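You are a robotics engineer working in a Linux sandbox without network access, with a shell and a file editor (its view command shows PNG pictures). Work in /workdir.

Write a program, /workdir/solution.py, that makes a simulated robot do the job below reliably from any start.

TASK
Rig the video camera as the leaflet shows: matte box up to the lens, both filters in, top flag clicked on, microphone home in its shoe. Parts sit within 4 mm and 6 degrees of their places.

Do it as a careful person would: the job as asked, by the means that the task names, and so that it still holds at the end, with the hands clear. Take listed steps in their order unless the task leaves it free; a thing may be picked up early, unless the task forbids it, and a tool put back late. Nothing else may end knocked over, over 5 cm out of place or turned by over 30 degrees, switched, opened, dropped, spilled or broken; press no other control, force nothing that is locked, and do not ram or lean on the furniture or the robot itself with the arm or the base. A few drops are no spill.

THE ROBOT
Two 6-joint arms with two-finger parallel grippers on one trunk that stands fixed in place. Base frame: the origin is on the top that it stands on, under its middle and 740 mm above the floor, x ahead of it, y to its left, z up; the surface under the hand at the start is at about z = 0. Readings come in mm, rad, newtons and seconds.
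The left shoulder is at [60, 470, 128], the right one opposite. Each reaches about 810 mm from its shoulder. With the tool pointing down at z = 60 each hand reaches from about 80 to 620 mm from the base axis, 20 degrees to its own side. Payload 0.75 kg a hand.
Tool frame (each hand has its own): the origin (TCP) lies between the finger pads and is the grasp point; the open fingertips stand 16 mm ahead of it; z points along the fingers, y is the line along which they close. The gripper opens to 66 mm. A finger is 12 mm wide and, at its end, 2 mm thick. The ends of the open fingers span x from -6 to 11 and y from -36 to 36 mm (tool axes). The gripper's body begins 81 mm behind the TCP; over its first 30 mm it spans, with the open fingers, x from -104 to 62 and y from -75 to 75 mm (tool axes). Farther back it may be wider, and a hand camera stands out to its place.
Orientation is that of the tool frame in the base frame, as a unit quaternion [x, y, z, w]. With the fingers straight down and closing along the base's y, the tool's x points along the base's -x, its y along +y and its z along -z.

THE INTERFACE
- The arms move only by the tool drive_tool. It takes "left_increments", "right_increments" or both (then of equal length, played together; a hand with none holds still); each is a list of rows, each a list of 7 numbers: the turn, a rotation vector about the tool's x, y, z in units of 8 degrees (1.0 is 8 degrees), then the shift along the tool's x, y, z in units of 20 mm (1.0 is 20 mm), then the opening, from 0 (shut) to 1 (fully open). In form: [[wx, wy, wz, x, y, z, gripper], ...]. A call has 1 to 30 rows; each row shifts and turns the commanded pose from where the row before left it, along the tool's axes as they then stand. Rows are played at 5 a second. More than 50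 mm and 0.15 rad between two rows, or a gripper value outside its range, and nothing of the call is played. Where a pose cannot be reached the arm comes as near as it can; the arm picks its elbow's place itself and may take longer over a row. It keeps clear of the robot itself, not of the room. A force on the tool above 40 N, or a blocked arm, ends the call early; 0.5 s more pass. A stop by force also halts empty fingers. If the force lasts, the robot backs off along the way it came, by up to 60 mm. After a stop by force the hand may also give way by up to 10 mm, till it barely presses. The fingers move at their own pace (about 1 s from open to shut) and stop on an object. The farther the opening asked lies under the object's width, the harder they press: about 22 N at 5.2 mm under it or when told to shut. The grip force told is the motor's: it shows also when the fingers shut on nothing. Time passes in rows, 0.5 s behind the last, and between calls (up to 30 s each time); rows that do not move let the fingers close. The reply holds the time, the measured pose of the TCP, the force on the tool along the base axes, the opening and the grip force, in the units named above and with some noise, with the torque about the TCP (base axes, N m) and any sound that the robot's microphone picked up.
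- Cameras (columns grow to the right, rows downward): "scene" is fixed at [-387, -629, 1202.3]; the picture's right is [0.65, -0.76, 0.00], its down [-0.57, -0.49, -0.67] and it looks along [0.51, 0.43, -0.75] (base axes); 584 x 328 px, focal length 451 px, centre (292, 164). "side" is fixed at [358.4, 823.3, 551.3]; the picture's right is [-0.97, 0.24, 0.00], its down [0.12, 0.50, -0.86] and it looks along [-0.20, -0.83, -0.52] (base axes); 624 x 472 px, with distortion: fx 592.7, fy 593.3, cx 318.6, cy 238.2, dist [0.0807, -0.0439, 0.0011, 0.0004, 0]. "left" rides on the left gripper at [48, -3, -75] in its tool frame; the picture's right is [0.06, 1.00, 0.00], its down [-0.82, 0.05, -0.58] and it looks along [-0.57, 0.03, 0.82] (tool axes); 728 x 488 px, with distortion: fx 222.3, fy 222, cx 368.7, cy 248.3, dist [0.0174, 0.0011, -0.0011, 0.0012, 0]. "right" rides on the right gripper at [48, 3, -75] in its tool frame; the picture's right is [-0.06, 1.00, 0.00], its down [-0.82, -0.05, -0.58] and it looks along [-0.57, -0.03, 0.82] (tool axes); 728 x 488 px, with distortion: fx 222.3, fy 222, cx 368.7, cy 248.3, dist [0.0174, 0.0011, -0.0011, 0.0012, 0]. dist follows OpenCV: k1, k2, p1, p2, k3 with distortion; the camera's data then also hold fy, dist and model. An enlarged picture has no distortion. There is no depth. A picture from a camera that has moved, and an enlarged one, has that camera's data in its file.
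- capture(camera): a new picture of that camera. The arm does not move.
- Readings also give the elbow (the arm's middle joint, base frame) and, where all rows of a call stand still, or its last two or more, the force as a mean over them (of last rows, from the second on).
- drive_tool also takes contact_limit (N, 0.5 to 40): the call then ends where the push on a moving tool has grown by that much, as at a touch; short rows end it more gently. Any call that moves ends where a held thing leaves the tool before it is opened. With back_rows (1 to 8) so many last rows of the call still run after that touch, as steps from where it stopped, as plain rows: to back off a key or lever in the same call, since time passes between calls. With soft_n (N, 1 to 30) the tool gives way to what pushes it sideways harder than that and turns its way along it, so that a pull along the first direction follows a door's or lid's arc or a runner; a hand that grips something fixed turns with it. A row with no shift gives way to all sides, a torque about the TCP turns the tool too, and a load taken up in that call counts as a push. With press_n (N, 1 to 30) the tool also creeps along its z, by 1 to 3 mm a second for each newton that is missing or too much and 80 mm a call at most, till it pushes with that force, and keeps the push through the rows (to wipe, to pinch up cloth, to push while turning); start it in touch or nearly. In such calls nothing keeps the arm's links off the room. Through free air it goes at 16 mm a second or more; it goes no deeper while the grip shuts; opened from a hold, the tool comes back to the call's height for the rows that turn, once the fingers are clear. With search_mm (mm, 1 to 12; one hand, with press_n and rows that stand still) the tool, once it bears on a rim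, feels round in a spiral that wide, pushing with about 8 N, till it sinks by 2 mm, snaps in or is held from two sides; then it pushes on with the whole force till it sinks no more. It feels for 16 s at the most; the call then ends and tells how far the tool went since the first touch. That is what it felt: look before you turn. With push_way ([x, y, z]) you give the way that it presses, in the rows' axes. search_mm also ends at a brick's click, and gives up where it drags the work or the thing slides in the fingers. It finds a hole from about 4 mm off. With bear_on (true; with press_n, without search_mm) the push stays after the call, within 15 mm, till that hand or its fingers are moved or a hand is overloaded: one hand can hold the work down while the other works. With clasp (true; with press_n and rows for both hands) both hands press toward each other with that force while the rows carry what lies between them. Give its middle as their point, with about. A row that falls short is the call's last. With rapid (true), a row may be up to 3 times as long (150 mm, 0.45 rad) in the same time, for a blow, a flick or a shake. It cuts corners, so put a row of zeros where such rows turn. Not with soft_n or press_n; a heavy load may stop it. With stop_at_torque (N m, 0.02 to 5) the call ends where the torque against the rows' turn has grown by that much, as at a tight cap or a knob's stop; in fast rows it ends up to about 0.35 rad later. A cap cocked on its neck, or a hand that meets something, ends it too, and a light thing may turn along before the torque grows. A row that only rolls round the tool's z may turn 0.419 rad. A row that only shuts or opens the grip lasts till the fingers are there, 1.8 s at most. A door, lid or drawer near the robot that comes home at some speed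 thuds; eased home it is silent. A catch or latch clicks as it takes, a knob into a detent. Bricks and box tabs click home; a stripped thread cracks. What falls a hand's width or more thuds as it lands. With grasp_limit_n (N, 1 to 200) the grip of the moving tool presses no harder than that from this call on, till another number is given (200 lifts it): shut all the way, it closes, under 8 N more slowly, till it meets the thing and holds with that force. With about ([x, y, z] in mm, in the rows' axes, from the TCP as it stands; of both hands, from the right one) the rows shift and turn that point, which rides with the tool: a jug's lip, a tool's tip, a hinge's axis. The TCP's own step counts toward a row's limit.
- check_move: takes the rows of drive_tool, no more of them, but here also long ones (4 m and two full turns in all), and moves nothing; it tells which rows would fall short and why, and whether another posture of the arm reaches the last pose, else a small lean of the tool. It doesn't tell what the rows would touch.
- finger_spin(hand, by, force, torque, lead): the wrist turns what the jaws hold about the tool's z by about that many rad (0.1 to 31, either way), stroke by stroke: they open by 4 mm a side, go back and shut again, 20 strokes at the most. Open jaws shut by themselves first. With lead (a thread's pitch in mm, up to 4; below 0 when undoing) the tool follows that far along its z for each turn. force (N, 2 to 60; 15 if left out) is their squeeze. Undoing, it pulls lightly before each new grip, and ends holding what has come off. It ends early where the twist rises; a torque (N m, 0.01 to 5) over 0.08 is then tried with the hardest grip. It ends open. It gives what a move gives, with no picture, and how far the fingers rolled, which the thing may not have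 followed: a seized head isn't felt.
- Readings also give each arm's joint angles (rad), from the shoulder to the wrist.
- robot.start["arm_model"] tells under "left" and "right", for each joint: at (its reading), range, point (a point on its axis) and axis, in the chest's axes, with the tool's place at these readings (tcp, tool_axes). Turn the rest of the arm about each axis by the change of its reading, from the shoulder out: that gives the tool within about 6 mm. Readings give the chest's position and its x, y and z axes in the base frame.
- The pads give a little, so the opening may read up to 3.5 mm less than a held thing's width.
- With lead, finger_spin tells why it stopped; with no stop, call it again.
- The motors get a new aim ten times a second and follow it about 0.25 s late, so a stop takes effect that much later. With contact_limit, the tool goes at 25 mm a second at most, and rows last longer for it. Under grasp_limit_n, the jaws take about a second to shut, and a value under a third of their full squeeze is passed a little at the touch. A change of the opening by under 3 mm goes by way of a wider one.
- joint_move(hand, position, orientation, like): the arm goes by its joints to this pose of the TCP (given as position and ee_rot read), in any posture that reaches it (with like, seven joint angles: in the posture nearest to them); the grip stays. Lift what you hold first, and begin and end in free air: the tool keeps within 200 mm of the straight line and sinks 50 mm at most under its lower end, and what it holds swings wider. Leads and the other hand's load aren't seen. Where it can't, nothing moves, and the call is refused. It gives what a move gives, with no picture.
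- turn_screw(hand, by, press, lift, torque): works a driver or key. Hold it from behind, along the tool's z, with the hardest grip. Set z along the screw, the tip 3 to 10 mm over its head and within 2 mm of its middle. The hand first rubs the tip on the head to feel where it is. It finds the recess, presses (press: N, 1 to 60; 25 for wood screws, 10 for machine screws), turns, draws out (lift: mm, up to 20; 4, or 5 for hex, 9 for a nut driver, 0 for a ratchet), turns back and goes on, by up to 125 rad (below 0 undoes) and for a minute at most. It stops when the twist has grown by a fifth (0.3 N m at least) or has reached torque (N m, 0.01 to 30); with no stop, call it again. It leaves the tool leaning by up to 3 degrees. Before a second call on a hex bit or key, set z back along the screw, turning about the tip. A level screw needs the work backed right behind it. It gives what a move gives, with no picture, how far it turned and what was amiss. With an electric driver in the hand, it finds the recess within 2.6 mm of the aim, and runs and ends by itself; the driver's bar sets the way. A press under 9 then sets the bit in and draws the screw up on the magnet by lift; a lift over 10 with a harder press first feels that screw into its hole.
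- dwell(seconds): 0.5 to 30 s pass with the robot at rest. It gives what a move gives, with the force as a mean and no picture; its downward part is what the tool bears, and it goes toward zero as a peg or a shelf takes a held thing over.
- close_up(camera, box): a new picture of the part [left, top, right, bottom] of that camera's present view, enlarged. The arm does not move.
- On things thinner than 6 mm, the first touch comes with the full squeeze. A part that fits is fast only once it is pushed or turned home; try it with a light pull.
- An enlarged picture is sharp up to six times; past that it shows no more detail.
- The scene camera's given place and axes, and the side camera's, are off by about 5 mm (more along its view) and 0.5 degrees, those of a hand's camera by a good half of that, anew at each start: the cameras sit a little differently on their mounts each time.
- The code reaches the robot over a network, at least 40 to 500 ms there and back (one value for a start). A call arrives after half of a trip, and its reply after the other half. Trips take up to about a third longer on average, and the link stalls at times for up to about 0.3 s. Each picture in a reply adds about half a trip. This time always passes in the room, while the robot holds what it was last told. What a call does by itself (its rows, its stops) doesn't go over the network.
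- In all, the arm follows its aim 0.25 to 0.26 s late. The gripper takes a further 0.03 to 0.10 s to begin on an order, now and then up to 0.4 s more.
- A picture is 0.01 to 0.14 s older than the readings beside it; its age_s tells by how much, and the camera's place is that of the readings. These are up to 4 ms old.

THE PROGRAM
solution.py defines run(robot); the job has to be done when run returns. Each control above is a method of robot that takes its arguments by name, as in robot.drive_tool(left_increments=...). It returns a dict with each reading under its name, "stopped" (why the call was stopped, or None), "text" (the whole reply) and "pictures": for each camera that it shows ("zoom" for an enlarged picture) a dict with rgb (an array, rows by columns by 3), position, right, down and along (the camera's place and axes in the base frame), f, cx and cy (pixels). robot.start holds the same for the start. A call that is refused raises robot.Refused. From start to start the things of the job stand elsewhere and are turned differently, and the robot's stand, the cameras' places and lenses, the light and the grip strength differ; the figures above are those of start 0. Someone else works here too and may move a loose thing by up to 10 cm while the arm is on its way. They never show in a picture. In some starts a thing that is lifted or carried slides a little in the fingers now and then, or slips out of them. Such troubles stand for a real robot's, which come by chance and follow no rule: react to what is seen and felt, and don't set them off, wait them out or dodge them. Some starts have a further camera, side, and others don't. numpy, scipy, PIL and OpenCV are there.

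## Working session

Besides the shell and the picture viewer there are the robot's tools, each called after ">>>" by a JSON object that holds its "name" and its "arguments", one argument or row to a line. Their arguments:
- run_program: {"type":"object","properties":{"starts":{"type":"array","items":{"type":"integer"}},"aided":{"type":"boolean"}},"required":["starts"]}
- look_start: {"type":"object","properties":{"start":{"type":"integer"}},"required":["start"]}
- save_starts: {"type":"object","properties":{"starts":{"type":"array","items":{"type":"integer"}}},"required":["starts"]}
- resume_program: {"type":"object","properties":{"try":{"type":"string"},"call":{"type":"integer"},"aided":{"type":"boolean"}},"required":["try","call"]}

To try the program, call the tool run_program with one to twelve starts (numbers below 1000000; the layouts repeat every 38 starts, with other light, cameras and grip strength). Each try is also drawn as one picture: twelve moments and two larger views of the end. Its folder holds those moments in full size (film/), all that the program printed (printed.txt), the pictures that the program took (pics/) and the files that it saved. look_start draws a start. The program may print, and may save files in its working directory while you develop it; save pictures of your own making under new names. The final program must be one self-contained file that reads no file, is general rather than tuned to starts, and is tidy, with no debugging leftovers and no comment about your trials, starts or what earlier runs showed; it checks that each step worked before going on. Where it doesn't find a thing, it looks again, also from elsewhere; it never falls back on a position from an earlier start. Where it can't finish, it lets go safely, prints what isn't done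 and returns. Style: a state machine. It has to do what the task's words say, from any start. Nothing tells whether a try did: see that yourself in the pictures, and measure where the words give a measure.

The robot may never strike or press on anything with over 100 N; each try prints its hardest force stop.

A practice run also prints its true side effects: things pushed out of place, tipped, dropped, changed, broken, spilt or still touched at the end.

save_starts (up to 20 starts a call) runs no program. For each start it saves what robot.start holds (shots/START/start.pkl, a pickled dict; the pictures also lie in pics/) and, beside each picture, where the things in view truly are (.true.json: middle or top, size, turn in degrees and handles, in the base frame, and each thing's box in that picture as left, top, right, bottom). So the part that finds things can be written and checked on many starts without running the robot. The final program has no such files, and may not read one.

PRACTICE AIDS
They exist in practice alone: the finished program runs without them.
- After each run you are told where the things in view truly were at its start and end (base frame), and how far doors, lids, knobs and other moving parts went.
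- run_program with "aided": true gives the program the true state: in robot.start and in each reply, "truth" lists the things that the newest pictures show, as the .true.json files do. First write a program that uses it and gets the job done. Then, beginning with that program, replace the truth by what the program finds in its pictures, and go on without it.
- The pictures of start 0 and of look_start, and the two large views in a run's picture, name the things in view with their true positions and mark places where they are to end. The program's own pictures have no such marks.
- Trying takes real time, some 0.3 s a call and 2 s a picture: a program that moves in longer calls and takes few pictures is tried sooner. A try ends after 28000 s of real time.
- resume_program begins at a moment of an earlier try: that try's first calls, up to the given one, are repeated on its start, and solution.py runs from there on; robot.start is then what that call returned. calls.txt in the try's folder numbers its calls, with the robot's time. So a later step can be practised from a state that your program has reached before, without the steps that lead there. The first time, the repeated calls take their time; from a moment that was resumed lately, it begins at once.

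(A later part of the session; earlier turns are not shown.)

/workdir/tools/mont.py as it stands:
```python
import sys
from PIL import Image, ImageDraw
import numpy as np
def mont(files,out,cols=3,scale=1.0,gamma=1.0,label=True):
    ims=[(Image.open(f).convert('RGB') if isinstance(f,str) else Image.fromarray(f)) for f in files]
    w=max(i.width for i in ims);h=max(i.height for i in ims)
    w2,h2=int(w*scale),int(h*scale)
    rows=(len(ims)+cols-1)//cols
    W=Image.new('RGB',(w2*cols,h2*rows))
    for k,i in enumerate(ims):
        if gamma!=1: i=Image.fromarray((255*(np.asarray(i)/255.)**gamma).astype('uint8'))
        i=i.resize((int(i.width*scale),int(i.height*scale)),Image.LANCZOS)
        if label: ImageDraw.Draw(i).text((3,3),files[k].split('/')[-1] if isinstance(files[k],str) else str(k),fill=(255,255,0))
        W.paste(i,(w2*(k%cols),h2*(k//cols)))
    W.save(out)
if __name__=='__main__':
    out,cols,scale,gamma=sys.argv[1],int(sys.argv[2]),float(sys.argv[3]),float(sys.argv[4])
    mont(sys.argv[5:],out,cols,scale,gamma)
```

```bash
cd /workdir; cat src/k_find.py src/l_fit.py src/m_job.py
```

```text
# ----------------------------------------------------------------- finding

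class Finder:
    """Finds things whose places are not known."""

    LOOKOUTS = ((20, 200), (65, 200), (-20, 200), (45, 360), (0, 340), (80, 320))

    def __init__(self, hands):
        self.hands, self.world, self.vision = hands, hands.world, hands.vision
        self.fallen = {}

    def lose(self, name):
        """The thing, with all that it stands in or bears, is elsewhere on the table."""
        self.world.lost.add(self.world.root(name))

    def drop(self, name):
        """The part has come loose where it was last seen, and may lie any way up."""
        self.world.attach(name, None)
        self.fallen[name] = self.world.where(name)
        self.lose(name)

    def rests(self, name):
        """The likely ways for a thing to lie, and at what heights."""
        if name not in self.fallen:
            return [self.world.where(name, self.world.root(name))]
        shape, last = SHAPES[name], self.fallen[name]
        height = max(apply(last, shape.points)[:, 2].min(), 1)
        return ([shift(z=-fall) @ last for fall in np.arange(height, -15, -25)]
                + [shift(z=level) @ shape.resting(up) for up in (Z, X, -X, Y, -Y, -Z) for level in (0, 160) if level < height + 40])

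    def suppose(self, name, T):
        """Puts a thing, with all that it stands in or bears, at T, and leaves open what the table does not fix."""
        world, root = self.world, self.world.root(name)
        B = T @ world.where(root, name)
        world.put(root, B, np.zeros(6))
        spread = spread6((80, 80, 40), 20) if root in self.fallen else spread6((80, 80, 0.4), (0.05, 0.05, 20))
        world.loosen(root, spread, pose(B[:3, :3].T, SHAPES[root].middle))
        world.lost.discard(root)

    def trials(self, search, camera, name, poses):
        """Fits of the thing near the first few of the poses that differ."""
        shape, fits, fallen = SHAPES[name], [], name in self.fallen
        marks = np.array([apply(T, corners(*zip(shape.low, shape.high))).ravel() for T in poses])
        for k in distinct(marks, 1.2 * shape.reach, 10 if fallen else 5):
            self.suppose(name, poses[k])
            ray = apply(inv(poses[k]), search.camera[:3, 3]) - shape.middle
            within = np.c_[np.diag(spread6(3 + 0.05 * shape.reach, 7 if fallen else 5)), np.r_[0.06 * ray, 0, 0, 0]]
            fits.append(self.world.fit(search.picture, eye_of(camera), name, within=within))
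            self.lose(name)
        return fits

    def examine(self, camera, name, middle, table):
        """Enlarges a place and takes the thing to be there if one pose of it clearly fits."""
        shape, fallen = SHAPES[name], name in self.fallen
        picture = self.vision.shoot(camera, middle + (shape.reach + 35) * directions(30))
        if picture is None:
            return False
        search = Search(self.world, picture, eye_of(camera), name, table)

        def best_of(starts):
            fits = self.trials(search, camera, name, search.sweep(starts, 0.3 if fallen else 0.45))
            say('EXAM', camera, name, middle.round(), len(starts), *['%.2f,%.2f,%.2f:%s' % (f.quality, search.stain(f.T, unseen=0.6)[0], Sight(picture, shape, f.T, search.blockers).share, judge(name, search.camera @ f.T)) for f in sorted(fits, key=lambda f: -f.quality)[:4]])  # DEV
            return [fit for fit in fits if fit.quality > (0.62 if name in ('rig', 'box') else 0.7)
                    and search.stain(fit.T, unseen=0.6)[0] > 0.55 and Sight(picture, shape, fit.T, search.blockers).share > 0.55
                    and apply(search.camera @ fit.T, shape.points)[:, 2].min() > -30]

        good = best_of(search.in_line(self.rests(name), middle))
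        if fallen and not any(fit.quality > 0.78 for fit in good):
            good += best_of([search.centred(upright(up), middle) for up in directions(120)])
        if good:
            best = max(good, key=lambda fit: fit.merit + 0.2 * search.stain(fit.T)[0])
            self.suppose(name, search.camera @ best.guess)
            self.world.absorb(best, eye_of(camera), name)
        return bool(good)

    def spot(self, camera, names):
        """Looks for those of the things that are lost, with one camera as it stands."""
        picture = None
        for name in names:
            if name in self.world.things():
                continue
            picture = picture or self.vision.shoot(camera)
            search, middle = Search(self.world, picture, eye_of(camera), name), SHAPES[name].middle
            last = [apply(self.fallen[name], middle) - 20 * Z] if name in self.fallen else []
            starts = search.all_over(self.rests(name), *[point[:2, None] + (-200, 200) for point in last])
            middles = np.array([apply(T, middle) for T in search.sweep(starts)])
            for point in [middles[k] for k in distinct(middles, 70, 2)] + last:
                if self.examine(camera, name, point, search.table):
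                    break

    def find(self, names, hands=tuple(OTHER)):
        """Looks for lost things with the fixed cameras, then with these hands' cameras from one place after another."""
        for camera in self.vision.fixed:
            self.spot(camera, names)
        for lookout, hand in itertools.product(self.LOOKOUTS, hands):
            if set(names) <= set(self.world.things()):
                break
            room, q = Room(self.world, hand), self.hands.lookout(hand, *lookout)
            stations = room.route(q) if room.clearance(q) > 20 else None
            if stations is not None:
                self.world.arms[hand].travel(stations)
                self.spot(hand, names)
        return set(names) <= set(self.world.things())


# ----------------------------------------------------------------- fitting

class Fitting:
    """One part in one hand, on its way into its place."""

    def __init__(self, hands, name, hand, grip):
        self.hands, self.world, self.vision = hands, hands.world, hands.vision
        self.name, self.hand, self.grip = name, hand, grip
        self.part, self.host, self.arm = PARTS[name], PLACES[name][0], hands.arms[hand]
        self.balks, self.stuck, self.aside = 0, False, np.zeros(2)

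    def held(self):
        return self.arm.opening == 0 and max(self.grip.width - 5, 0.7) < self.arm.gap < self.grip.width + 4

    def depth(self):
        return self.hands.depth(self.name)

    def engaged(self):
        return self.hands.engaged(self.name)

    def box_gap(self):
        """How far the box that takes this part stands from the lens."""
        return self.hands.miss('box')[0] if self.host == 'box' else 0.0

    def goal(self, depth, aside=(0, 0)):
        """The hand's pose for the part to be so far in. A part that is in the box draws the box toward the lens."""
        part, place = self.part, self.hands.home(self.name)
        if self.host == 'box' and self.engaged():
            draw = np.clip(self.box_gap() + 0.3, 0, 0.5 + 4 * self.depth() / part.slide)
            place = place @ shift(-draw)
            if self.depth() > part.bite:
                place = self.hands.home('box', max(self.box_gap() - draw, -0.5)) @ PLACES[self.name][1]
        cant = part.cant * np.clip(2 - depth / (part.bite + 3), 0, 1)
        lead = part.lead + (depth - part.slide) * part.way + aside @ part.across
        return place @ shift(*lead) @ turn(cant) @ shift(*-part.lead) @ self.world.where(self.hand, self.name)

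    def move(self, *poses, pace=2.0, force=np.zeros(3)):
        """Glides through the poses and pushes with the force, given in the part's axes, at its leading point."""
        push = self.hands.home(self.name)[:3, :3] @ force, apply(self.world.where(self.name, self.hand), self.part.lead)
        stopped = self.hands.glide(self.hand, *poses, pace=pace, free=False, push=push)
        if stopped or not self.held():
            raise Setback(stopped or f'the {TITLES[self.name]} is no longer in the hand')

    def look(self, camera):
        """Looks at the nose and its opening, or at the whole part once the nose is in; tells what was seen."""
        shape, own = SHAPES[self.name], camera == self.hand
        if self.depth() > self.part.bite or (own and self.name == 'box'):
            spans = np.c_[shape.low - 20, shape.high + 20]
        else:
            spans = self.part.nose[:, None] + np.outer([28, shape.high[1] + 24, 28], [-1, 1])
        names = [self.name, self.host][::1 if own else -1] + ['rig'] * (self.host == 'box')
        return self.vision.look(camera, names, apply(self.world.where(self.name), corners(*spans)))

    def inspect(self):
        """Measures the part against what takes it, allowing that all of them have given a little."""
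        world, seen = self.world, []
        world.loosen(self.name, spread6(0.3, (0.5, 1.2, 0.5)), self.grip.pose @ shift(*PAD))
        world.unsettle('rig', 0.2, 0.1)
        if self.host == 'box':
            world.loosen('box', spread6((1.0, 0.1, 0.1), (0.1, 0.4, 0.3)), shift(-8, 0, 16))
        for camera in (self.hand, OTHER[self.hand], *self.vision.fixed):
            seen += self.look(camera)
            if min(seen.count(self.name), seen.count(self.host)) > 1:
                break
        for name in (self.name, self.host):
            if name not in seen:
                raise Setback(f'the {TITLES[name]} is not where it should be')
        if self.engaged() and self.depth() > 25:
            guided = pose(None, world.where(self.name, self.host)[:3, 3])
            world.correct(self.name, self.host, guided, np.diag([0, 0, 0, 1, 1, 1]) * self.depth() ** 2)

    def line_up(self, depth):
        self.move(self.goal(depth, self.aside))
        self.inspect()
        lead = self.world.where(self.name, self.hand) @ shift(*self.part.lead)
        tolerance = spread6(0.4 + 1.5 * abs(self.part.way), 0.6)
        self.hands.trim(self.hand, self.goal(depth, self.aside), lead, tolerance, 5 if depth < 0 else 2, depth < -2)

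    def probe(self, depth):
        """Goes on to that depth and pushes lightly while circling."""
        self.move(self.goal(depth, self.aside), pace=1.2)
        swing, force = min(0.7 + 0.3 * self.balks, 1.8), min(1.5 + 0.25 * self.balks, 3.0)
        circles = [self.goal(depth, self.aside + swing * np.sin(a / 4) * np.array([np.cos(a), np.sin(a)]))
                   for a in np.linspace(0, 4 * np.pi, 11)]
        self.move(*circles, pace=0.8, force=force * self.part.way)

    def advance(self):
        """One step further in: by feel at the opening or where the part sticks, else in a longer stride."""
        part, before = self.part, max(self.depth(), 0)
        if before < part.bite or self.stuck:
            stride = 1.5
            self.probe(before + stride)
        else:
            stride = min(before + 4, 18, part.slide - before)
            self.move(self.goal(before + stride))
        self.inspect()
        self.stuck = self.depth() - before < max(1, 0.4 * stride) or not (self.engaged() or self.depth() < 1.5)
        if self.stuck and self.depth() < part.slide - 3:
            self.balks += 1
            self.aside = np.array([np.cos(2.4 * self.balks), np.sin(2.4 * self.balks)]) * (self.balks > 3)
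            self.line_up(self.depth() - 2 if self.engaged() else -3.5)

    def press(self, force):
        """Pushes the part home, and eases off again."""
        self.move(self.goal(self.part.slide + 1), pace=1, force=force * self.part.way)
        self.move(self.goal(self.part.slide), pace=1)
        self.inspect()

    def withdraw(self):
        """Draws the part back out of its opening."""
        for depth in np.arange(self.depth() - 8, -18, -10):
            self.move(self.goal(depth))


# --------------------------------------------------------------------- job

class Job:
    """The state machine: each state does one step, checks it, and returns the next state or raises a Setback."""

    def __init__(self, robot):
        self.robot = robot
        self.arms = {hand: Arm(robot, hand) for hand in OTHER}
        self.world = World(self.arms)
        self.vision = Vision(robot, self.world)
        self.hands = Hands(self.world, self.vision)
        self.finder = Finder(self.hands)
        self.name = self.work = self.origin = self.layover = None
        self.flag_fast = self.reviewed = False
        self.attempts, self.setbacks = dict.fromkeys(PARTS, 0), 0

    def run(self):
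        state = self.survey
        while state:
            try:
                state = state()
            except (Setback, self.robot.Refused) as setback:
                print(f'{state.__name__}: {setback}')
                self.setbacks += 1
                state = self.report if state == self.give_up else self.recover if self.setbacks < 16 else self.give_up

    def mounted(self, name):
        return name in self.world.things() and self.world.parent[name] == PLACES[name][0]

    def seated(self, name, mm=2.2):
        miss = self.hands.miss(name)
        return self.mounted(name) and norm(miss[:3]) < mm and norm(miss[3:]) < 5 * DEG and (name != 'flag' or self.flag_fast)

    def holding(self):
        return self.work is not None and self.world.parent[self.work.name] == self.work.hand

    def eye_part(self):
        """Has the working hand's camera confirm the part where it lies; tells what it saw."""
        parent = self.world.parent[self.name]
        return self.vision.look(self.work.hand, [parent, self.name] if parent in SHAPES else [self.name])

    def eye_load(self):
        """Measures how the part sits in the hand."""
        work = self.work
        self.world.loosen(work.name, spread6(1.5, 3), work.grip.pose @ shift(*PAD))
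        if not work.held() or not any(self.vision.look(camera, [work.name]) for camera in (work.hand, *self.vision.fixed)):
            raise Setback(f'the {TITLES[work.name]} is not held as it should be')

    def let_go(self, parent):
        """Opens the hand on a part that rests on `parent`, and draws back from it."""
        work = self.work
        work.arm.grip(min(work.grip.opening, work.grip.width + (6 if work.name == 'blue' else 10)))
        self.world.attach(work.name, parent)
        self.world.loosen(work.name, spread6(1.5, 1.5), shift(*SHAPES[work.name].middle))
        self.hands.glide(work.hand, backed(self.world.where(work.hand), 45), pace=6, free=False)
        work.arm.opening = Arm.FULL_GAP

    def put_down(self, parent, place):
        """Lowers the held part onto a place, given in the frame of what will bear it, and lets go."""
        work, world = self.work, self.world
        place = world.where(parent) @ place
        self.hands.goto(work.hand, world.joints_for(work.hand, shift(z=LIFT) @ place @ world.where(work.hand, work.name)))
        self.eye_load()
        work.move(shift(z=-1) @ place @ world.where(work.hand, work.name))
        self.let_go(parent)

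    # States

    def survey(self):
        for hand in self.arms:
            self.hands.park(hand)
        self.finder.find(('leaflet', 'rig', 'red', 'blue', 'box', 'mic', 'flag'))
        if 'rig' in self.world.lost:
            raise Setback('the video camera was not found')
        for hand in self.arms:
            self.hands.park(hand)
            self.vision.look(hand, ['rig'])
            self.vision.look(hand, [name for name in self.world.things() if name != 'leaflet'])
        return self.choose

    def choose(self):
        """Picks the first part, in the leaflet's order, that is not in its place."""
        self.name = next((name for name in PARTS if not self.seated(name, 2.2 if self.attempts[name] < 3 else 3.5)), None)
        if self.name is None:
            return self.report if self.reviewed else self.review
        self.attempts[self.name] += 1
        if self.attempts[self.name] > 9:
            return self.give_up
        if self.name == 'box' and self.mounted('flag'):
            self.name = 'flag'
        self.reviewed = False
        if not self.finder.find(['rig', self.name]):
            raise Setback(f'the {TITLES[self.name]} or the video camera was not found')
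        if self.hands.engaged(self.name):
            self.world.attach(self.name, PLACES[self.name][0])
        return self.approach

    def approach(self):
        chosen, self.layover = self.hands.choose_grip(self.name), None
        if chosen is None:
            chosen, self.layover = self.hands.choose_layover(self.name)
        self.work = work = Fitting(self.hands, self.name, *chosen)
        self.hands.park(OTHER[work.hand])
        work.arm.opening = work.grip.opening
        self.hands.goto(work.hand, self.world.joints_for(work.hand, backed(self.world.where(self.name) @ work.grip.pose, 60)))
        for height, pace in ((22, 7), (0, 3), (0, 0)):
            if self.name not in self.eye_part():
                return self.relocate
            target = backed(self.world.where(self.name) @ work.grip.pose, height)
            if pace:
                self.hands.glide(work.hand, target, pace=pace)
        self.hands.trim(work.hand, target, np.eye(4), spread6((1.2, 0.8, 1.2), 0.7))
        return self.grasp

    def relocate(self):
        """The part is not where it was: backs off and looks for it afresh."""
        hand = self.work.hand
        self.hands.glide(hand, backed(self.world.where(self.name) @ self.work.grip.pose, 60), pace=7)
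        self.hands.goto(hand, Room(self.world, hand).raised(self.work.arm.q, 90, 50))
        if not self.eye_part():
            self.finder.lose(self.name)
        elif self.name not in self.eye_part():
            self.finder.drop(self.name)
        self.finder.spot(hand, [self.name])
        return self.choose

    def grasp(self):
        work, world, mounted = self.work, self.world, self.mounted(self.name)
        work.arm.grip(0)
        work.arm.clicked = False
        self.origin = world.parent[self.name], world.value[self.name]
        world.attach(self.name, work.hand)
        self.eye_load()
        self.finder.fallen.pop(self.name, None)
        return self.observe if mounted else self.lift

    def lift(self):
        work = self.work
        for height in (LIFT, 20, 20, 20):
            work.move(shift(z=height) @ self.world.where(work.hand), pace=3)
            self.eye_load()
            if Room(self.world, work.hand, alone=True).clearance(work.arm.q) > 0:
                break
        return self.carry if self.layover is None else self.set_down

    def set_down(self):
        """Leaves a part that lay badly on the table, to take it anew."""
        self.put_down(None, self.layover)
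        return self.choose

    def carry(self):
        work, free = self.work, OTHER[self.work.hand]
        if not any(self.vision.look(camera, ['rig']) for camera in (free, *self.vision.fixed, work.hand)):
            self.finder.lose('rig')
        if not self.finder.find(['rig'], [free]):
            raise Setback('the video camera was not found')
        self.hands.park(free)
        above = 12 * (self.name == 'mic')
        self.hands.goto(work.hand, self.world.joints_for(work.hand, shift(z=above) @ work.goal(-14)))
        self.eye_load()
        work.look(work.hand)
        return self.observe

    def observe(self):
        work = self.work
        reserved = [self.world.joints_for(work.hand, work.goal(work.part.slide))]
        self.hands.watch(OTHER[work.hand], self.name, self.hands.home(self.name, work.part.slide + 4), reserved)
        work.inspect()
        if not work.engaged():
            work.line_up(-3.5)
        return self.insert

    def insert(self):
        work = self.work
        if work.engaged() and work.depth() > work.part.slide - 3:
            return self.seat
        if work.balks > 14:
            raise Setback(f'the {TITLES[self.name]} does not go in')
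        work.advance()
        return self.insert

    def seat(self):
        work = self.work
        for attempt in range(7):
            waiting = self.name == 'flag' and not self.flag_fast
            work.press(2 + attempt * (2.0 if waiting else 0.3))
            self.flag_fast |= self.name == 'flag' and work.arm.clicked
            if work.depth() > work.part.slide - 1.2 and work.box_gap() < 1.2 and (self.flag_fast or not waiting):
                break
        return self.release

    def release(self):
        self.let_go(self.work.host)
        self.work.inspect()
        return self.choose

    def review(self):
        """Looks the finished rig over once more, and takes the hands away."""
        for name in PARTS:
            self.world.loosen(name, spread6(0.1 + 2 * abs(PARTS[name].way), 0.2))
        for camera in (*self.arms, *self.vision.fixed):
            self.vision.look(camera, ['rig', *PARTS])
        for hand in self.arms:
            self.hands.park(hand)
        self.reviewed = True
        return self.choose

    def recover(self):
        """After a setback: goes on with a part that is still held, else starts afresh."""
        work = self.work
        if self.holding() and work.held():
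            if work.engaged():
                work.withdraw()
            self.work = Fitting(self.hands, work.name, work.hand, work.grip)
            return self.carry if self.layover is None else self.set_down
        if self.holding():
            self.let_go(None)
            self.finder.drop(work.name)
            self.finder.spot(work.hand, [work.name])
        return self.survey

    def give_up(self):
        """Sets down what is held, where it has entered or where it came from, and takes the hands away."""
        work = self.work
        if self.holding() and work.held() and not work.engaged():
            self.put_down(*self.origin)
        elif self.holding():
            self.let_go(work.host if work.held() else None)
        for hand in self.arms:
            self.hands.park(hand)
        return self.report

    def report(self):
        undone = [TITLES[name] for name in PARTS if not self.seated(name, 4)]
        print('Not in place: ' + ', '.join(undone) if undone else 'The video camera is rigged.')


def run(robot):
    Job(robot).run()
```

```bash
cd /workdir; cat src/c_models.py; cat exp/devwrap.py exp/job.py
```

```text
# ------------------------------------------------------------------ models
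# Each thing's x points the way the lens does, and its origin lies under its middle.

def rig_shape():
    s = Shape()
    s.block((-125.1, 79.7), (-55, 55), (2, 13), 'steel', 1.4, 0.6)
    s.block((-100, -20.3), (-44.7, 44.7), (13, 55.3), 'black', 1.5)
    s.block((-85, -36), (-28, 28), (55.3, 79.5), 'steel', 1.2, 0.3)
    s.block((-110.35, -10.35), (-40, 40), (79.5, 167.9), 'grey', 4.9)
    s.turned((0, 0, 122.55), X, [(-10.35, 29.4), (57.8, 29.4), (59.05, 27.85)], 'black')
    for x in (21.5, 24.3):
        s.ring((x, 0, 122.55), X, 29.4, np.pi / 2, weight=2, owner=len(s.planes) - 1)
    s.ring((59.05, 0, 122.55), X, 23.05)
    s.ring((-25.1, -40, 146.7), -Y, 7.2)
    s.outline([(-102.5, -40, 113), (-42.3, -40, 113), (-42.3, -40, 155.6), (-102.5, -40, 155.6)], -Y)
    for side in (-1, 1):
        s.turned((0, 30.1 * side, 37.2), X, [(-20.3, 7.5), (122.85, 7.5), (125, 6)], 'steel')
        s.block((-77.4, -47.4), (10.6 * side, 13.45 * side), (167.9, 171.9), 'steel', 0.4)
        s.block((-75.4, -47.4), (7 * side, 13.45 * side), (171.9, 175), 'steel', 0.4)
    s.block((-47.4, -43.4), (-13.45, 13.45), (167.9, 175), 'steel', 0.4)
    return s.done()


def box_shape():
    s = Shape()
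    wide, slot, floor, top = 46, 37.9, 59.85, 141.85
    s.block((-27.95, 11.9), (-wide, wide), (0, 31.85), 'black')
    s.block((-25.9, -0.15), (-15.8, 15.8), (31.85, 54.9), 'black', 1.3)
    for side in (-1, 1):
        s.ring((-27.95, 30.1 * side, 15.85), -X, 7.9, weight=2)
        s.ring((11.9, 30.1 * side, 15.85), X, 7.9, weight=2)
        s.block((-28, 1.6), (slot * side, wide * side), (floor, top), 'black', 0.65)
        s.block((1.6, 28), (43.05 * side, wide * side), (57.9, 137), 'black', 0.65)
        s.block((-15.3, -11.1), (30.2 * side, slot * side), (floor, top), 'black', 0.65, 0.5)
        s.turned((17, 12 * side, 0), Z, [(top, 2.95), (148.85, 2.95), (150, 1.8)], 'steel')
        s.line((1.6, wide * side, floor), (1.6, wide * side, top), side * Y)
        s.line((-28, slot * side, floor), (-28, slot * side, top), -X)
    s.line((1.6, -wide, top), (1.6, wide, top), Z, weight=2)
    for xs in ((-28, -24.1), (-2.45, 1.6)):
        s.block(xs, (-slot, slot), (125.85, top), 'black', 0.65)
        s.block(xs, (-slot, slot), (floor, 75.9), 'black', 0.65)
        for side in (-1, 1):
            s.block(xs, (25 * side, slot * side), (75.9, 125.85), 'black', 0.65)
    s.block((-28, 1.6), (-wide, wide), (54.9, floor), 'black', 0.65)
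    s.block((1.6, 28), (-wide, wide), (54.9, 57.9), 'black', 0.65)
    s.block((1.6, 28), (-wide, wide), (137, top), 'black', 0.65)
    return s.done()


def filter_shape(colour, side):
    s = Shape()
    s.block((-4, 4), (-37, 37), (0, 12), colour, 1.15)
    s.block((-4, 4), (-37, 37), (67.9, 81.9), colour, 1.15)
    s.block((-4, 4), (-37, -28), (12, 67.9), colour, 1.15)
    s.block((-4, 4), (28, 37), (12, 67.9), colour, 1.15)
    s.block((-1, 1), (-28, 28), (12, 67.9), 'glass')
    s.block((-4, 4), (8 * side, 34.05 * side), (81.9, 106), colour, 2.1)
    return s.done()


def stand_shape():
    s = Shape()
    s.block((-55, 55), (-52, 52), (0, 29.9), 'wood')
    for x in (-24, 24):
        s.outline([(x - 5, -38.1, 29.9), (x + 5, -38.1, 29.9), (x + 5, 38.1, 29.9), (x - 5, 38.1, 29.9)], Z)
    return s.done()


def flag_shape():
    s = Shape()
    s.block((-35.5, -17.5), (-21, 21), (0, 15.9), 'grey')
    half = [(-17.5, 46.05), (28.7, 55.05), (32.3, 54.45), (34.9, 52.15), (35.8, 49.05)]
    s.plate([(x, -y) for x, y in half] + half[::-1], (0, 1.8), 'black')
    for y, (z, out) in itertools.product((-12.1, 12.1), ((0, -Z), (15.9, Z))):
        s.outline([(-30, y - 3.47, z), (-23, y - 3.47, z), (-23, y + 3.47, z), (-30, y + 3.47, z)], out, 2)
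    return s.done()


def mic_shape():
    s = Shape()
    s.block((-6.1, 17.9), (-10, 10), (0, 3.4), 'black', 0.4)
    s.block((-2.1, 13.85), (-5.95, 5.95), (3.4, 22), 'black', 0.6)
    s.turned((0, 0, 30), X, [(-39.35, 10.25), (-38.25, 11.5), (0.85, 11.5)], 'black')
    s.turned((0, 0, 30), X, [(0.85, 11.9), (3.9, 14), (34.85, 14), (41, 11)], 'orange')
    return s.done()


def leaflet_shape():
    s = Shape()
    face = np.array([(-210, -96, 1), (210, -96, 1), (210, 53, 265), (-210, 53, 265)])
    out = unit(np.cross(face[1] - face[0], face[2] - face[1]))
    s.hull([*face, *(face - 3 * out)], 'paper')
    s.hull([(x, y, z) for x in (-200, 200) for y, z in ((-90, 0), (96, 0), (20, 195))], 'paper')
    s.outline(face, out, 2)
    return s.done()


@functools.lru_cache(None)
def hand_shape(gap):
    """The gripper in its tool frame; its edges are those of the fingers that its own camera sees."""
    s = Shape()
    tip = [(-1.35, 0, 15), (8.25, 0, 15), (-1.35, 2.5, 15), (8.25, 2.5, 15)]
    knuckle = [(-22.7, 5.8, -45), (20.7, 5.8, -45), (-22.7, 27.5, -45), (20.7, 27.5, -45)]
    for side in (-1, 1):
        def placed(points):
            return (np.array(points) + [0, gap / 2, 0]) * [1, side, 1]
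        s.hull(placed(tip + knuckle))
        s.hull(placed([*knuckle, *corners((-26, 26), (6, 40), (-42, -84))]))
        for a, b in (((-1.35, 0, 15), (-22.7, 5.8, -45)), ((8.25, 0, 14.9), (-1.35, 0, 15)),
                     ((8.25, 2.55, 14.9), (15.5, 17.1, -20)), ((4.1, 2.6, -12), (7.85, 4.35, -30))):
            s.line(*placed([a, b]), unit([1, -0.5 * side, -1]), weight=2)
    for spans in (((-30, 25), (-75, 75), (-118, -84)), ((-38, 30), (-38, 38), (-225, -118)),
                  ((-114, -38), (-26, 26), (-165, -98)), ((25, 66), (-16, 16), (-105, -86))):
        s.hull(corners(*spans))
    return s.done()


def post_shape(*lengths):
    """Round bars, each given by its ends and its radius."""
    s = Shape()
    for a, b, radius in lengths:
        along = np.subtract(b, a)
        s.turned(a, unit(along), [(0, radius), (norm(along), radius)], 'black', 0)
    return s.done()


SHAPES = {'rig': rig_shape(), 'box': box_shape(), 'stand': stand_shape(), 'flag': flag_shape(), 'mic': mic_shape(),
          'red': filter_shape('red', -1), 'blue': filter_shape('blue', 1), 'leaflet': leaflet_shape()}
LIMB = post_shape((-35 * Z, 335 * Z, 48))
PEDESTAL = post_shape((-128 * Z, -115 * Z, 110), (-115 * Z, -45 * Z, 70), (-45 * Z, 20 * Z, 50))
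TRUNK = post_shape((0 * Z, 60 * Z, 48), (60 * Z, 105 * Z, 38), ((-14, 0, 100), (-168, 0, 564), 22),
                   ((-168, 0, 564), (-168, 0, 720), 22), ((-130, -50, 665), (-130, 50, 665), 35))

# Where each part belongs: on what, and where in the frame of that.
PLACES = {'box': ('rig', shift(87.05, 0, 21.35)),
          'red': ('box', shift(-19.65, 0, 60.85)),
          'blue': ('box', shift(-6.8, 0, 60.85)),
          'flag': ('box', shift(43.5, 0, 141.85)),
          'mic': ('rig', shift(-65.3, 0, 168.1))}
IN_STAND = {'red': shift(24, 0, 8), 'blue': shift(-24, 0, 8)}
TITLES = {'rig': 'video camera', 'box': 'matte box', 'red': 'red filter', 'blue': 'blue filter', 'flag': 'top flag',
          'mic': 'microphone', 'stand': 'filter stand', 'leaflet': 'leaflet'}



# ======== dev
import pickle, time
np.set_printoptions(suppress=True, precision=2, linewidth=200)
TRUE={'video camera':'rig','matte box':'box','red filter':'red','blue filter':'blue','top flag':'flag','orange microphone':'mic','filter stand':'stand','leaflet':'leaflet'}
def truepose(t): return pose(rot(Z*t['yaw']*DEG),[t['centre'][0],t['centre'][1],t['foot_top_z'][0]])
class Dev:
    calls=[];fits=[];lines=[];t=0;truth={}
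def say(*a):
    Dev.lines.append(f'[{len(Dev.calls)} {Dev.t:.0f}s] '+' '.join(f'{x:.2f}' if isinstance(x,float) else str(x) for x in a))
def six(d):
    if np.ndim(d)==2: d=offset(d)
    return '('+' '.join(f'{x:.1f}' for x in d[:3])+' | '+' '.join(f'{x/DEG:.1f}' for x in d[3:])+')'
def _strip(r):
    return {**r,'pictures':{k:{a:b for a,b in v.items() if a!='rgb'} for k,v in r['pictures'].items()}}
class Tap:
    def __init__(s,robot): s.r=robot;s.start=robot.start;s.Refused=robot.Refused;Dev.truth.update({TRUE.get(t["name"]):t for t in robot.start.get("truth") or []})
    def __getattr__(s,n):
        def f(**k):
            r=getattr(s.r,n)(**k);Dev.calls.append((n,k,_strip(r)));Dev.t=r.get('t',Dev.t)
            for t in r.get('truth') or []: Dev.truth[TRUE.get(t['name'])]=t
            extra=[l for l in r['text'].split('\n') if not l.startswith(('t:','left_','right_','chest','left joints','right joints'))]
            if n=='drive_tool' and (r['stopped'] or extra): say('REPLY',r['stopped'],extra)
            return r
        return f
def _key(w,sh):
    for k,v in {**SHAPES,'LIMB':LIMB,'PEDESTAL':PEDESTAL,'TRUNK':TRUNK,**{round(a.gap):w.shape(h) for h,a in w.arms.items()}}.items():
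        if v is sh: return k
_trim=Hands.trim
def _trim2(self,hand,goal,frame,tol,tries=5,free=True):
    o=[]
    for k in range(tries+1):
        m=offset(inv(goal@frame)@self.world.where(hand)@frame);o.append(six(m))
        if abs(m/tol).max()<1 or k==tries: break
        _trim(self,hand,goal,frame,tol,1,free)
    say(' trim',*o)
Hands.trim=_trim2
_fit=World.fit
def _fit2(self,picture,eye,name,*a,**k):
    f=_fit(self,picture,eye,name,*a,**k)
    if f.count>=12 and 'within' not in k:
        s=Sight(picture,f.shape,f.T,f.blockers)
        Dev.fits.append(dict(call=getattr(picture,'call',len(Dev.calls)),eye=eye,name=name,T=f.T,guess=f.guess,q=f.quality,n=f.count,uv=np.float16(s.uv),gaps={h:a.gap for h,a in self.arms.items()},blockers=[(_key(self,b[0]),b[1],b[2]) for b in f.blockers]))
        m=shift(*f.shape.middle)
        say('  fit',eye[:-4],name,f'q{f.quality:.2f} n{f.count} s{f.surprise:.0f}',six(inv(f.guess@m)@f.T@m),'WIDE' if a or k else '')
    return f
World.fit=_fit2
_pinit=Picture.__init__
def _pinit2(self,data): _pinit(self,data);self.call=len(Dev.calls)
Picture.__init__=_pinit2
_winit=World.__init__
def _winit2(self,arms): _winit(self,arms);Dev.world=self
World.__init__=_winit2
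Dev.snaps={}
def snap():
    w=Dev.world;Dev.snaps[len(Dev.calls)]=pickle.dumps(({k:v for k,v in w.__dict__.items() if k!='arms'},{h:{k:v for k,v in a.__dict__.items() if k!='robot'} for h,a in w.arms.items()}))
def wrap(main):
    def run(robot):
        import traceback
        t=time.process_time()
        try: main(Tap(robot))
        except Exception: say(traceback.format_exc());print(traceback.format_exc()[-600:])
        snap();pickle.dump(Dev.snaps,open('snaps.pkl','wb'))
        say('cpu',time.process_time()-t)
        open('log.txt','w').write('\n'.join(Dev.lines)+'\n');pickle.dump((_strip(robot.start),Dev.calls,Dev.fits),open('log.pkl','wb'))
    return run
def judge(name,T):
    if name not in Dev.truth: return '?'
    A=truepose(Dev.truth[name]);m=SHAPES[name].middle
    return '%.0f/%.0f'%(norm(apply(A,m)-apply(T,m)),norm(rotvec(inv(A)@T))/DEG)
def err(F):
    n=shift(*F.part.lead);return 'd%.1f '%F.depth()+six(inv(F.hands.home(F.name)@n)@F.world.where(F.name)@n)+(' box '+six(F.hands.miss('box')) if F.host=='box' else '')
_ins=Fitting.inspect
def _ins2(F):
    _ins(F);say(' err',err(F),'grip',six(inv(F.grip.pose)@F.world.where(F.hand,F.name)) if F.world.parent[F.name]==F.hand else '','b%d'%F.balks)
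Fitting.inspect=_ins2
def _state(n):
    f=getattr(Job,n)
    def g(s):
        if n!='insert': snap()
        say('STATE',n,s.name,*((s.work.hand,'gap',s.work.arm.gap,six(inv(s.work.grip.pose)@s.world.where(s.work.hand,s.work.name))) if s.holding() and n!='insert' else ()))
        try: r=f(s)
        except (Setback,s.robot.Refused) as e: say('SETBACK',e);raise
        if n=='release': Dev.out.append('%s b%d %.1f'%(s.name,s.work.balks,s.hands.miss('box')[0]))
        if n=='relocate': Dev.out.append('RELOC')
        if n=='report': print(*Dev.out,sep='; ')
        return r
    g.__name__=n;setattr(Job,n,g)
Dev.out=[]
_names=list(Job.__dict__)
for _n in _names[_names.index('survey'):]:
    if not _n.startswith('_'): _state(_n)
run=wrap(run)
```

```bash
cd /workdir; cat tools/lg.sh tools/dev.py; cat src/d_image.py | sed -n 60,141p; ls runs | tail -12; grep -n -E "STATE|SETBACK| err" runs/017_start10/log.txt | cut -c1-150 | sed -n 1,90p
```

```text
#!/bin/bash
# lg.sh run from to [regex]
awk -v a=$2 -v b=$3 '{n=substr($1,2)+0} /^\[/ && n>=a && n<=b' /workdir/runs/$1/log.txt | grep -v "STATE insert" | grep -E "${4:-.}" | cut -c1-${5:-170}
import os
os.environ['OMP_NUM_THREADS']='1';os.environ['OPENBLAS_NUM_THREADS']='1'
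import glob,json,pickle,time,sys
for _f in sorted(glob.glob('/workdir/src/*.py')): exec(compile(open(_f).read(),_f,'exec'))
sys.path.insert(0,'/workdir/tools')
from mont import mont
np.set_printoptions(suppress=True,precision=2,linewidth=200)
TRUE={'video camera':'rig','matte box':'box','red filter':'red','blue filter':'blue','top flag':'flag','orange microphone':'mic','filter stand':'stand','leaflet':'leaflet'}
def truepose(t): return pose(rot(Z*t['yaw']*DEG),[t['centre'][0],t['centre'][1],t['foot_top_z'][0]])
def truth(s):
    th={}
    for f in glob.glob(f'/workdir/shots/{s%38}/pics/*.true.json'):
        for t in json.load(open(f))['things']: th[TRUE[t['name']]]=truepose(t)
    return th
def start(s): return pickle.load(open(f'/workdir/shots/{s}/start.pkl','rb'))
def campose(p):
    R=np.c_[p['right'],p['down'],p['along']];u,_,v=np.linalg.svd(R);return pose(u@v,p['position'])
def overlay(pic,shape,T,blockers=(),im=None,col=(0,255,0),gamma=.6,k=1):
    if im is None:
        im=np.uint8(255*(pic.rgb/255)**gamma)
        if k!=1: im=cv2.resize(im,None,fx=k,fy=k,interpolation=cv2.INTER_CUBIC)
    s=Sight(pic,shape,T,blockers,spacing=4/k)
    for u,v in (s.uv+.5)*k-.5:
        im[int(round(v)),int(round(u))]=col
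    return im

def load_world(d,call=None):
    S=pickle.load(open(glob.glob('/workdir/runs/'+d)[0]+'/snaps.pkl','rb'));W,A=pickle.loads(S[max(k for k in S if call is None or k<=call)])
    w=World.__new__(World);w.__dict__=W;w.arms={}
    for h in A: w.arms[h]=Arm.__new__(Arm);w.arms[h].__dict__=A[h]
    return w
def true_world(s):
    from types import SimpleNamespace as NS
    r=NS(start=start(s));w=World({h:Arm(r,h) for h in OTHER});v=Vision(r,w)
    for n,T in truth(s).items():
        if n in IN_STAND: w.put(n,IN_STAND[n],spread6(1,1),'stand')
        else: w.put(n,T,spread6(1,1));w.lost.discard(n)
    return w,v
                    far = cv2.distanceTransform(np.uint8(~(runs & (strength > level))), cv2.DIST_L2, 3)
                    maps[k] += 0.5 * np.exp(-0.5 * np.minimum(far * (cell / slack), 9) ** 2)
                maps[k] -= 0.7 * cv2.blur(maps[k], (int(12 * slack / cell) | 1,) * 2)
            maps[:, [0, -1]] = maps[:, :, [0, -1]] = 0.1
            self.cache[slack] = maps
        return self.cache[slack], cell

    def ridges(self, cell):
        smooth = cv2.GaussianBlur(tone(self.rgb), (0, 0), 0.5 + 0.5 * cell)[::cell, ::cell]
        gx, gy = (cv2.Scharr(smooth, cv2.CV_32F, *d) / 32 for d in ((1, 0), (0, 1)))
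        xx, yy, xy = (gx * gx).sum(2), (gy * gy).sum(2), (gx * gy).sum(2)
        size, angle = np.sqrt(xx + yy), 0.5 * np.arctan2(2 * xy, xx - yy)
        v, u = np.indices(size.shape, np.float32)
        crest = np.ones(size.shape, bool)
        for side in (1, -1):
            crest &= size >= cv2.remap(size, u + side * np.cos(angle), v + side * np.sin(angle), cv2.INTER_LINEAR)
        floor = cv2.medianBlur(np.uint8(np.minimum(size * 40, 255)), 21) / np.float32(40)
        return crest * size / (0.7 + 2.2 * np.minimum(floor, 1.5)), angle

    def closeness(self, uv, normal, slack):
        """Edge support for points uv (..., n, 2) whose edges have the given normals."""
        maps, cell = self.edge_maps(slack)
        k = np.rint(np.arctan2(normal[..., 1], normal[..., 0]) * self.BINS / np.pi).astype(int) % self.BINS
        u = np.clip(uv[..., 0] / cell + 0.5, 0, maps.shape[2] - 1).astype(int)
        v = np.clip(uv[..., 1] / cell + 0.5, 0, maps.shape[1] - 1).astype(int)
        return maps[k, v, u]

    def crossings(self, uv, normal, reach):
        """The three clearest edges across each point's normal: their distances in pixels and their clearness, 0 to 1."""
        steps = np.arange(-reach - 4, reach + 5)
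        tangent = normal[:, ::-1] * [1, -1]
        profile = 0
        for aside in (-2.4, -1.2, 0, 1.2, 2.4):
            at = np.float32((uv + aside * tangent)[:, None] + steps[:, None] * normal[:, None])
            profile = profile + cv2.remap(self.rgb, at, None, cv2.INTER_LINEAR, borderMode=cv2.BORDER_REPLICATE) / 5
        slope, contrast = (norm(2 * (p[:, 3:-1] - p[:, 1:-3]) + p[:, 4:] - p[:, :-4]) / 8 for p in (profile, tone(profile)))
        left, mid, right = slope[:, :-2], slope[:, 1:-1], slope[:, 2:]
        noise = 0.45 + 1.8 * np.minimum(np.percentile(contrast, 30, axis=1, keepdims=True), 0.8)
        size = np.where((mid >= left) & (mid > right) & (contrast[:, 1:-1] > noise), contrast[:, 1:-1], 0)
        where = steps[3:-3] + 0.5 * (right - left) / np.maximum(2 * mid - left - right, 1e-6)
        best = np.argsort(-size, 1)[:, :3]
        size, where = np.take_along_axis(size, best, 1), np.take_along_axis(where, best, 1)
        clear = np.clip((size / noise - 1) / 1.5, 0, 1) * np.sqrt(size / np.maximum(size[:, :1], 1e-6))
        return np.where(size > 0, where, 0), clear


class Sight:
    """The edge points of a shape as one picture should show them, with how they move as the shape does."""

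    def __init__(self, picture, shape, T, blockers=(), most=600, spacing=3.5):
        eye = inv(T)[:3, 3]
        P, rim, facing = shape.contour(eye)
        k, P, rim = np.flatnonzero(facing), P[facing], rim[facing]
        C = apply(T, P)
        uv = picture.project(C)
        run = picture.project(C + 0.1 * shape.rows[k, 3:6] @ T[:3, :3].T) - uv
        lot = (k * 0.618034) % 1 / np.clip(norm(run) * 10 * shape.STEP / spacing, 1e-6, 1.0)
        in_frame = picture.inside(uv) & (C[:, 2] > 20)
        keep = in_frame & (lot < 1)
        keep &= lot < 2.5 * most / max(keep.sum(), 1)
        keep[keep] = shape.unhidden(eye, k[keep], P[keep])
        open_to_view = keep.sum()
        for other, B, grow in blockers:
            keep[keep] = other.hit(inv(B)[:3, 3], apply(inv(B), C[keep] - (0.5 + grow) * unit(C[keep])), grow) > 1
        self.share = keep.sum() / max(open_to_view, 1) * in_frame.sum() / max(len(k), 1)
        if keep.sum() > most:
            keep &= lot < np.sort(lot[keep])[most]
        self.index, self.points, self.rim, self.uv = k[keep], P[keep], rim[keep], uv[keep]
        self.normal = unit(run[keep])[:, ::-1] * [1, -1]
        self.scale = picture.f[0] / C[keep, 2]
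        self.weight = shape.rows[self.index, 11] * np.where(self.rim, 1.0, 0.5)
        self.blur = np.where(self.rim, 0.08, 0.1 + 0.5 * shape.rows[self.index, 10]) * self.scale
        edge = shape.rows[self.index, 13].astype(int)
        self.precision = self.weight / (0.3 + 0.5 * np.bincount(edge)[edge] * (0.04 + self.blur ** 2))
        slide = np.stack([picture.project(C[keep] + 0.01 * T[:3, i]) - self.uv for i in range(3)], -1) * 100
        self.flow = np.concatenate([slide, np.cross(self.points[:, None], slide)], -1)
        self.across = np.einsum('ni,nij->nj', self.normal, self.flow)

    def __len__(self):
        return len(self.uv)


014_start30
015_start0
015_start3
015_start5
016_start2
016_start30
017_start10
017_start11
017_start2
017_start30
017_start7
017_start9
3:[0 0s] STATE survey None
25:[27 27s] STATE choose None
26:[27 27s] STATE approach box
31:[33 42s] STATE grasp box
33:[35 44s] STATE lift box right gap 55.50 (0.1 0.1 0.6 | -0.1 -0.1 -0.2)
35:[37 49s] STATE carry box right gap 55.50 (0.1 0.1 0.6 | -0.1 -0.1 -0.2)
40:[42 60s] STATE observe box right gap 55.50 (0.0 0.1 0.7 | -0.1 -0.1 -0.2)
45:[45 68s]  err d-17.0 (82.9 -0.0 0.4 | -0.1 0.4 0.1) grip (0.1 0.0 0.1 | -0.2 0.0 -0.3) b0
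50:[48 72s]  err d-6.8 (72.7 -0.4 -1.5 | -0.1 -0.1 0.1) grip (0.2 0.0 0.1 | -0.3 -0.1 -0.3) b0
52:[53 80s] STATE insert box
57:[57 89s]  err d1.6 (64.4 0.2 -0.3 | -0.0 0.3 -0.0) grip (0.2 0.0 -0.0 | -0.2 -0.0 -0.3) b0
58:[57 89s] STATE insert box
63:[61 97s]  err d3.5 (62.4 0.4 -0.2 | 0.1 0.3 -0.0) grip (0.2 0.0 0.0 | -0.2 -0.1 -0.3) b0
64:[61 97s] STATE insert box
69:[65 105s]  err d4.6 (61.4 0.1 -0.2 | 0.0 0.2 -0.0) grip (0.2 0.0 0.0 | -0.2 -0.1 -0.2) b0
70:[65 105s] STATE insert box
75:[69 114s]  err d5.5 (60.5 0.1 -0.2 | 0.0 0.1 -0.0) grip (0.2 0.0 -0.1 | -0.2 -0.1 -0.3) b0
80:[72 116s]  err d4.1 (61.8 0.6 -0.3 | 0.0 0.2 0.1) grip (0.2 0.0 -0.1 | -0.2 -0.1 -0.3) b1
82:[74 120s] STATE insert box
87:[79 129s]  err d6.0 (60.0 0.2 0.3 | -0.1 0.4 0.0) grip (0.1 0.1 0.1 | -0.1 -0.0 -0.3) b1
88:[79 129s] STATE insert box
93:[84 139s]  err d7.8 (58.1 0.1 0.3 | 0.0 0.4 0.1) grip (0.1 0.1 0.1 | -0.1 -0.1 -0.2) b1
94:[84 139s] STATE insert box
99:[87 143s]  err d15.5 (50.4 0.5 0.1 | -0.2 0.0 0.3) grip (0.1 0.1 0.1 | -0.0 -0.0 -0.2) b1
100:[87 143s] STATE insert box
105:[90 147s]  err d29.2 (36.8 0.5 0.2 | -0.2 0.0 0.3) grip (0.1 -0.0 0.1 | -0.1 0.0 -0.2) b1
106:[90 147s] STATE insert box
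111:[93 152s]  err d42.8 (23.1 0.5 0.1 | -0.3 -0.1 0.1) grip (0.1 0.0 0.1 | -0.1 0.1 -0.3) b1
112:[93 152s] STATE insert box
117:[96 156s]  err d54.6 (11.4 0.3 -0.1 | -0.1 -0.5 0.1) grip (0.2 -0.0 0.0 | 0.2 -0.2 -0.3) b1
118:[96 156s] STATE insert box
123:[99 159s]  err d61.8 (4.1 0.4 0.2 | -0.2 0.2 0.0) grip (0.2 -0.0 0.1 | 0.3 -0.1 -0.3) b1
124:[99 159s] STATE insert box
129:[102 162s]  err d62.3 (3.7 0.4 0.3 | -0.2 0.2 -0.0) grip (0.2 0.0 0.0 | 0.3 -0.0 -0.3) b1
134:[105 164s]  err d60.0 (6.0 -0.2 0.2 | 0.1 0.4 0.2) grip (0.2 0.0 -0.1 | 0.3 -0.1 -0.3) b2
136:[105 164s] STATE insert box
141:[110 175s]  err d61.0 (5.0 0.4 0.5 | 0.2 0.4 0.2) grip (0.3 0.0 -0.1 | 0.3 -0.3 -0.2) b2
146:[113 177s]  err d59.6 (6.4 0.4 0.4 | -0.2 0.4 0.1) grip (0.3 0.0 -0.1 | 0.3 -0.2 -0.2) b3
148:[113 177s] STATE insert box
153:[118 189s]  err d60.7 (5.2 0.2 0.4 | -0.1 0.4 0.1) grip (0.3 0.1 -0.1 | 0.4 -0.3 -0.3) b3
154:[118 189s] STATE insert box
159:[121 192s]  err d61.3 (4.6 0.0 0.2 | -0.6 -0.1 0.3) grip (0.3 0.0 -0.1 | 0.4 -0.1 -0.3) b3
164:[124 194s]  err d59.6 (6.3 -0.2 0.3 | -0.1 0.4 0.4) grip (0.3 0.0 -0.2 | 0.4 -0.3 -0.2) b4
166:[126 198s] STATE insert box
171:[131 210s]  err d59.0 (7.0 -0.1 0.5 | 0.1 0.4 0.4) grip (0.3 0.1 -0.1 | 0.5 -0.5 -0.2) b4
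172:[131 210s] STATE insert box
177:[134 213s]  err d61.6 (4.4 0.1 0.3 | -0.4 0.0 0.4) grip (0.3 0.0 -0.2 | 0.5 -0.2 -0.2) b4
182:[137 215s]  err d60.5 (5.4 -0.3 0.2 | -0.3 0.2 0.6) grip (0.3 0.0 -0.1 | 0.5 -0.2 -0.2) b5
184:[139 219s] STATE insert box
189:[144 230s]  err d59.8 (6.1 0.1 0.5 | -0.1 0.4 0.4) grip (0.3 0.0 -0.2 | 0.5 -0.4 -0.2) b5
190:[144 230s] STATE insert box
195:[147 233s]  err d62.1 (3.8 0.3 0.4 | -0.2 0.2 0.4) grip (0.3 0.0 -0.2 | 0.5 -0.4 -0.2) b5
200:[150 235s]  err d58.4 (7.6 -0.3 0.3 | -0.1 -0.1 0.3) grip (0.3 0.1 -0.1 | 0.6 -0.4 -0.2) b6
202:[152 239s] STATE insert box
207:[157 250s]  err d58.2 (7.8 -0.0 0.5 | 0.2 0.2 0.4) grip (0.4 0.1 -0.2 | 0.6 -1.0 -0.2) b6
212:[160 253s]  err d54.7 (11.3 -0.1 0.3 | -0.1 0.3 0.1) grip (0.4 0.1 -0.2 | 0.5 -0.9 -0.2) b7
214:[162 257s] STATE insert box
219:[167 267s]  err d55.1 (10.8 -0.3 0.5 | 0.1 0.5 0.3) grip (0.4 0.1 -0.3 | 0.6 -1.1 -0.2) b7
220:[167 267s] STATE insert box
225:[170 271s]  err d60.5 (5.5 -0.1 0.3 | -0.2 -0.3 0.4) grip (0.5 0.1 -0.3 | 0.7 -1.2 -0.2) b7
226:[170 271s] STATE insert box
231:[173 274s]  err d61.7 (4.2 0.1 0.2 | -0.2 -0.2 0.4) grip (0.5 0.1 -0.3 | 0.6 -1.2 -0.2) b7
236:[176 276s]  err d56.9 (9.0 0.1 0.4 | -0.2 -0.2 0.3) grip (0.4 0.1 -0.3 | 0.6 -1.1 -0.2) b8
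238:[178 280s] STATE insert box
243:[183 290s]  err d57.2 (8.8 -0.5 0.5 | -0.1 0.0 0.0) grip (0.5 0.2 -0.5 | 0.7 -1.4 -0.3) b8
248:[186 293s]  err d52.1 (13.9 -0.6 0.5 | -0.1 -0.2 0.1) grip (0.5 0.2 -0.6 | 0.7 -1.3 -0.2) b9
250:[188 297s] STATE insert box
255:[193 308s]  err d52.2 (13.7 -0.8 0.5 | -0.1 0.3 0.1) grip (0.5 0.2 -0.5 | 0.7 -1.3 -0.2) b9
260:[196 310s]  err d48.1 (17.9 -0.6 0.0 | -0.2 0.1 0.3) grip (0.5 0.2 -0.6 | 0.6 -1.3 -0.2) b10
262:[198 314s] STATE insert box
267:[203 325s]  err d47.8 (18.1 -0.5 0.6 | -0.1 0.5 0.1) grip (0.5 0.2 -0.6 | 0.7 -1.2 -0.2) b10
268:[203 325s] STATE insert box
273:[206 329s]  err d60.0 (6.0 -0.6 0.4 | -0.1 -0.1 0.1) grip (0.6 0.1 -0.6 | 0.7 -1.3 -0.2) b10
274:[206 329s] STATE insert box
279:[209 332s]  err d60.7 (5.2 -0.4 0.6 | -0.1 -0.1 0.1) grip (0.6 0.1 -0.7 | 0.7 -1.3 -0.2) b10
284:[212 335s]  err d55.3 (10.6 -0.4 0.5 | -0.2 -0.2 0.2) grip (0.5 0.1 -0.6 | 0.7 -1.3 -0.2) b11
286:[214 338s] STATE insert box
291:[219 349s]  err d55.0 (11.0 -0.8 0.5 | -0.2 0.1 0.2) grip (0.6 0.1 -0.7 | 0.7 -1.3 -0.3) b11
296:[222 352s]  err d51.3 (14.7 -1.0 0.2 | 0.1 0.1 0.3) grip (0.6 0.2 -0.8 | 0.7 -1.3 -0.2) b12
298:[224 356s] STATE insert box
303:[229 366s]  err d51.7 (14.3 -0.9 0.4 | -0.0 0.5 0.2) grip (0.6 0.2 -0.8 | 0.8 -1.3 -0.2) b12
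308:[232 369s]  err d49.4 (16.6 0.1 0.2 | 0.2 0.4 0.3) grip (0.6 0.2 -0.6 | 0.7 -2.0 -0.1) b13
310:[234 373s] STATE insert box
315:[239 384s]  err d48.0 (18.0 -1.1 0.5 | -0.4 0.4 0.3) grip (0.6 0.3 -0.8 | 0.7 -1.4 -0.1) b13
320:[242 386s]  err d47.0 (19.0 -0.8 0.5 | -0.1 0.7 0.3) grip (0.5 0.3 -0.8 | 0.8 -1.3 -0.2) b14
322:[244 390s] STATE insert box
327:[249 402s]  err d47.2 (18.7 -1.0 0.4 | 0.0 0.4 0.2) grip (0.5 0.3 -0.9 | 0.9 -1.4 -0.2) b14
332:[252 404s]  err d47.2 (18.8 -0.7 0.4 | 0.0 0.7 0.1) grip (0.5 0.3 -0.9 | 0.9 -1.3 -0.3) b15
334:[254 408s] STATE insert box
335:[254 408s] SETBACK the matte box does not go in
```

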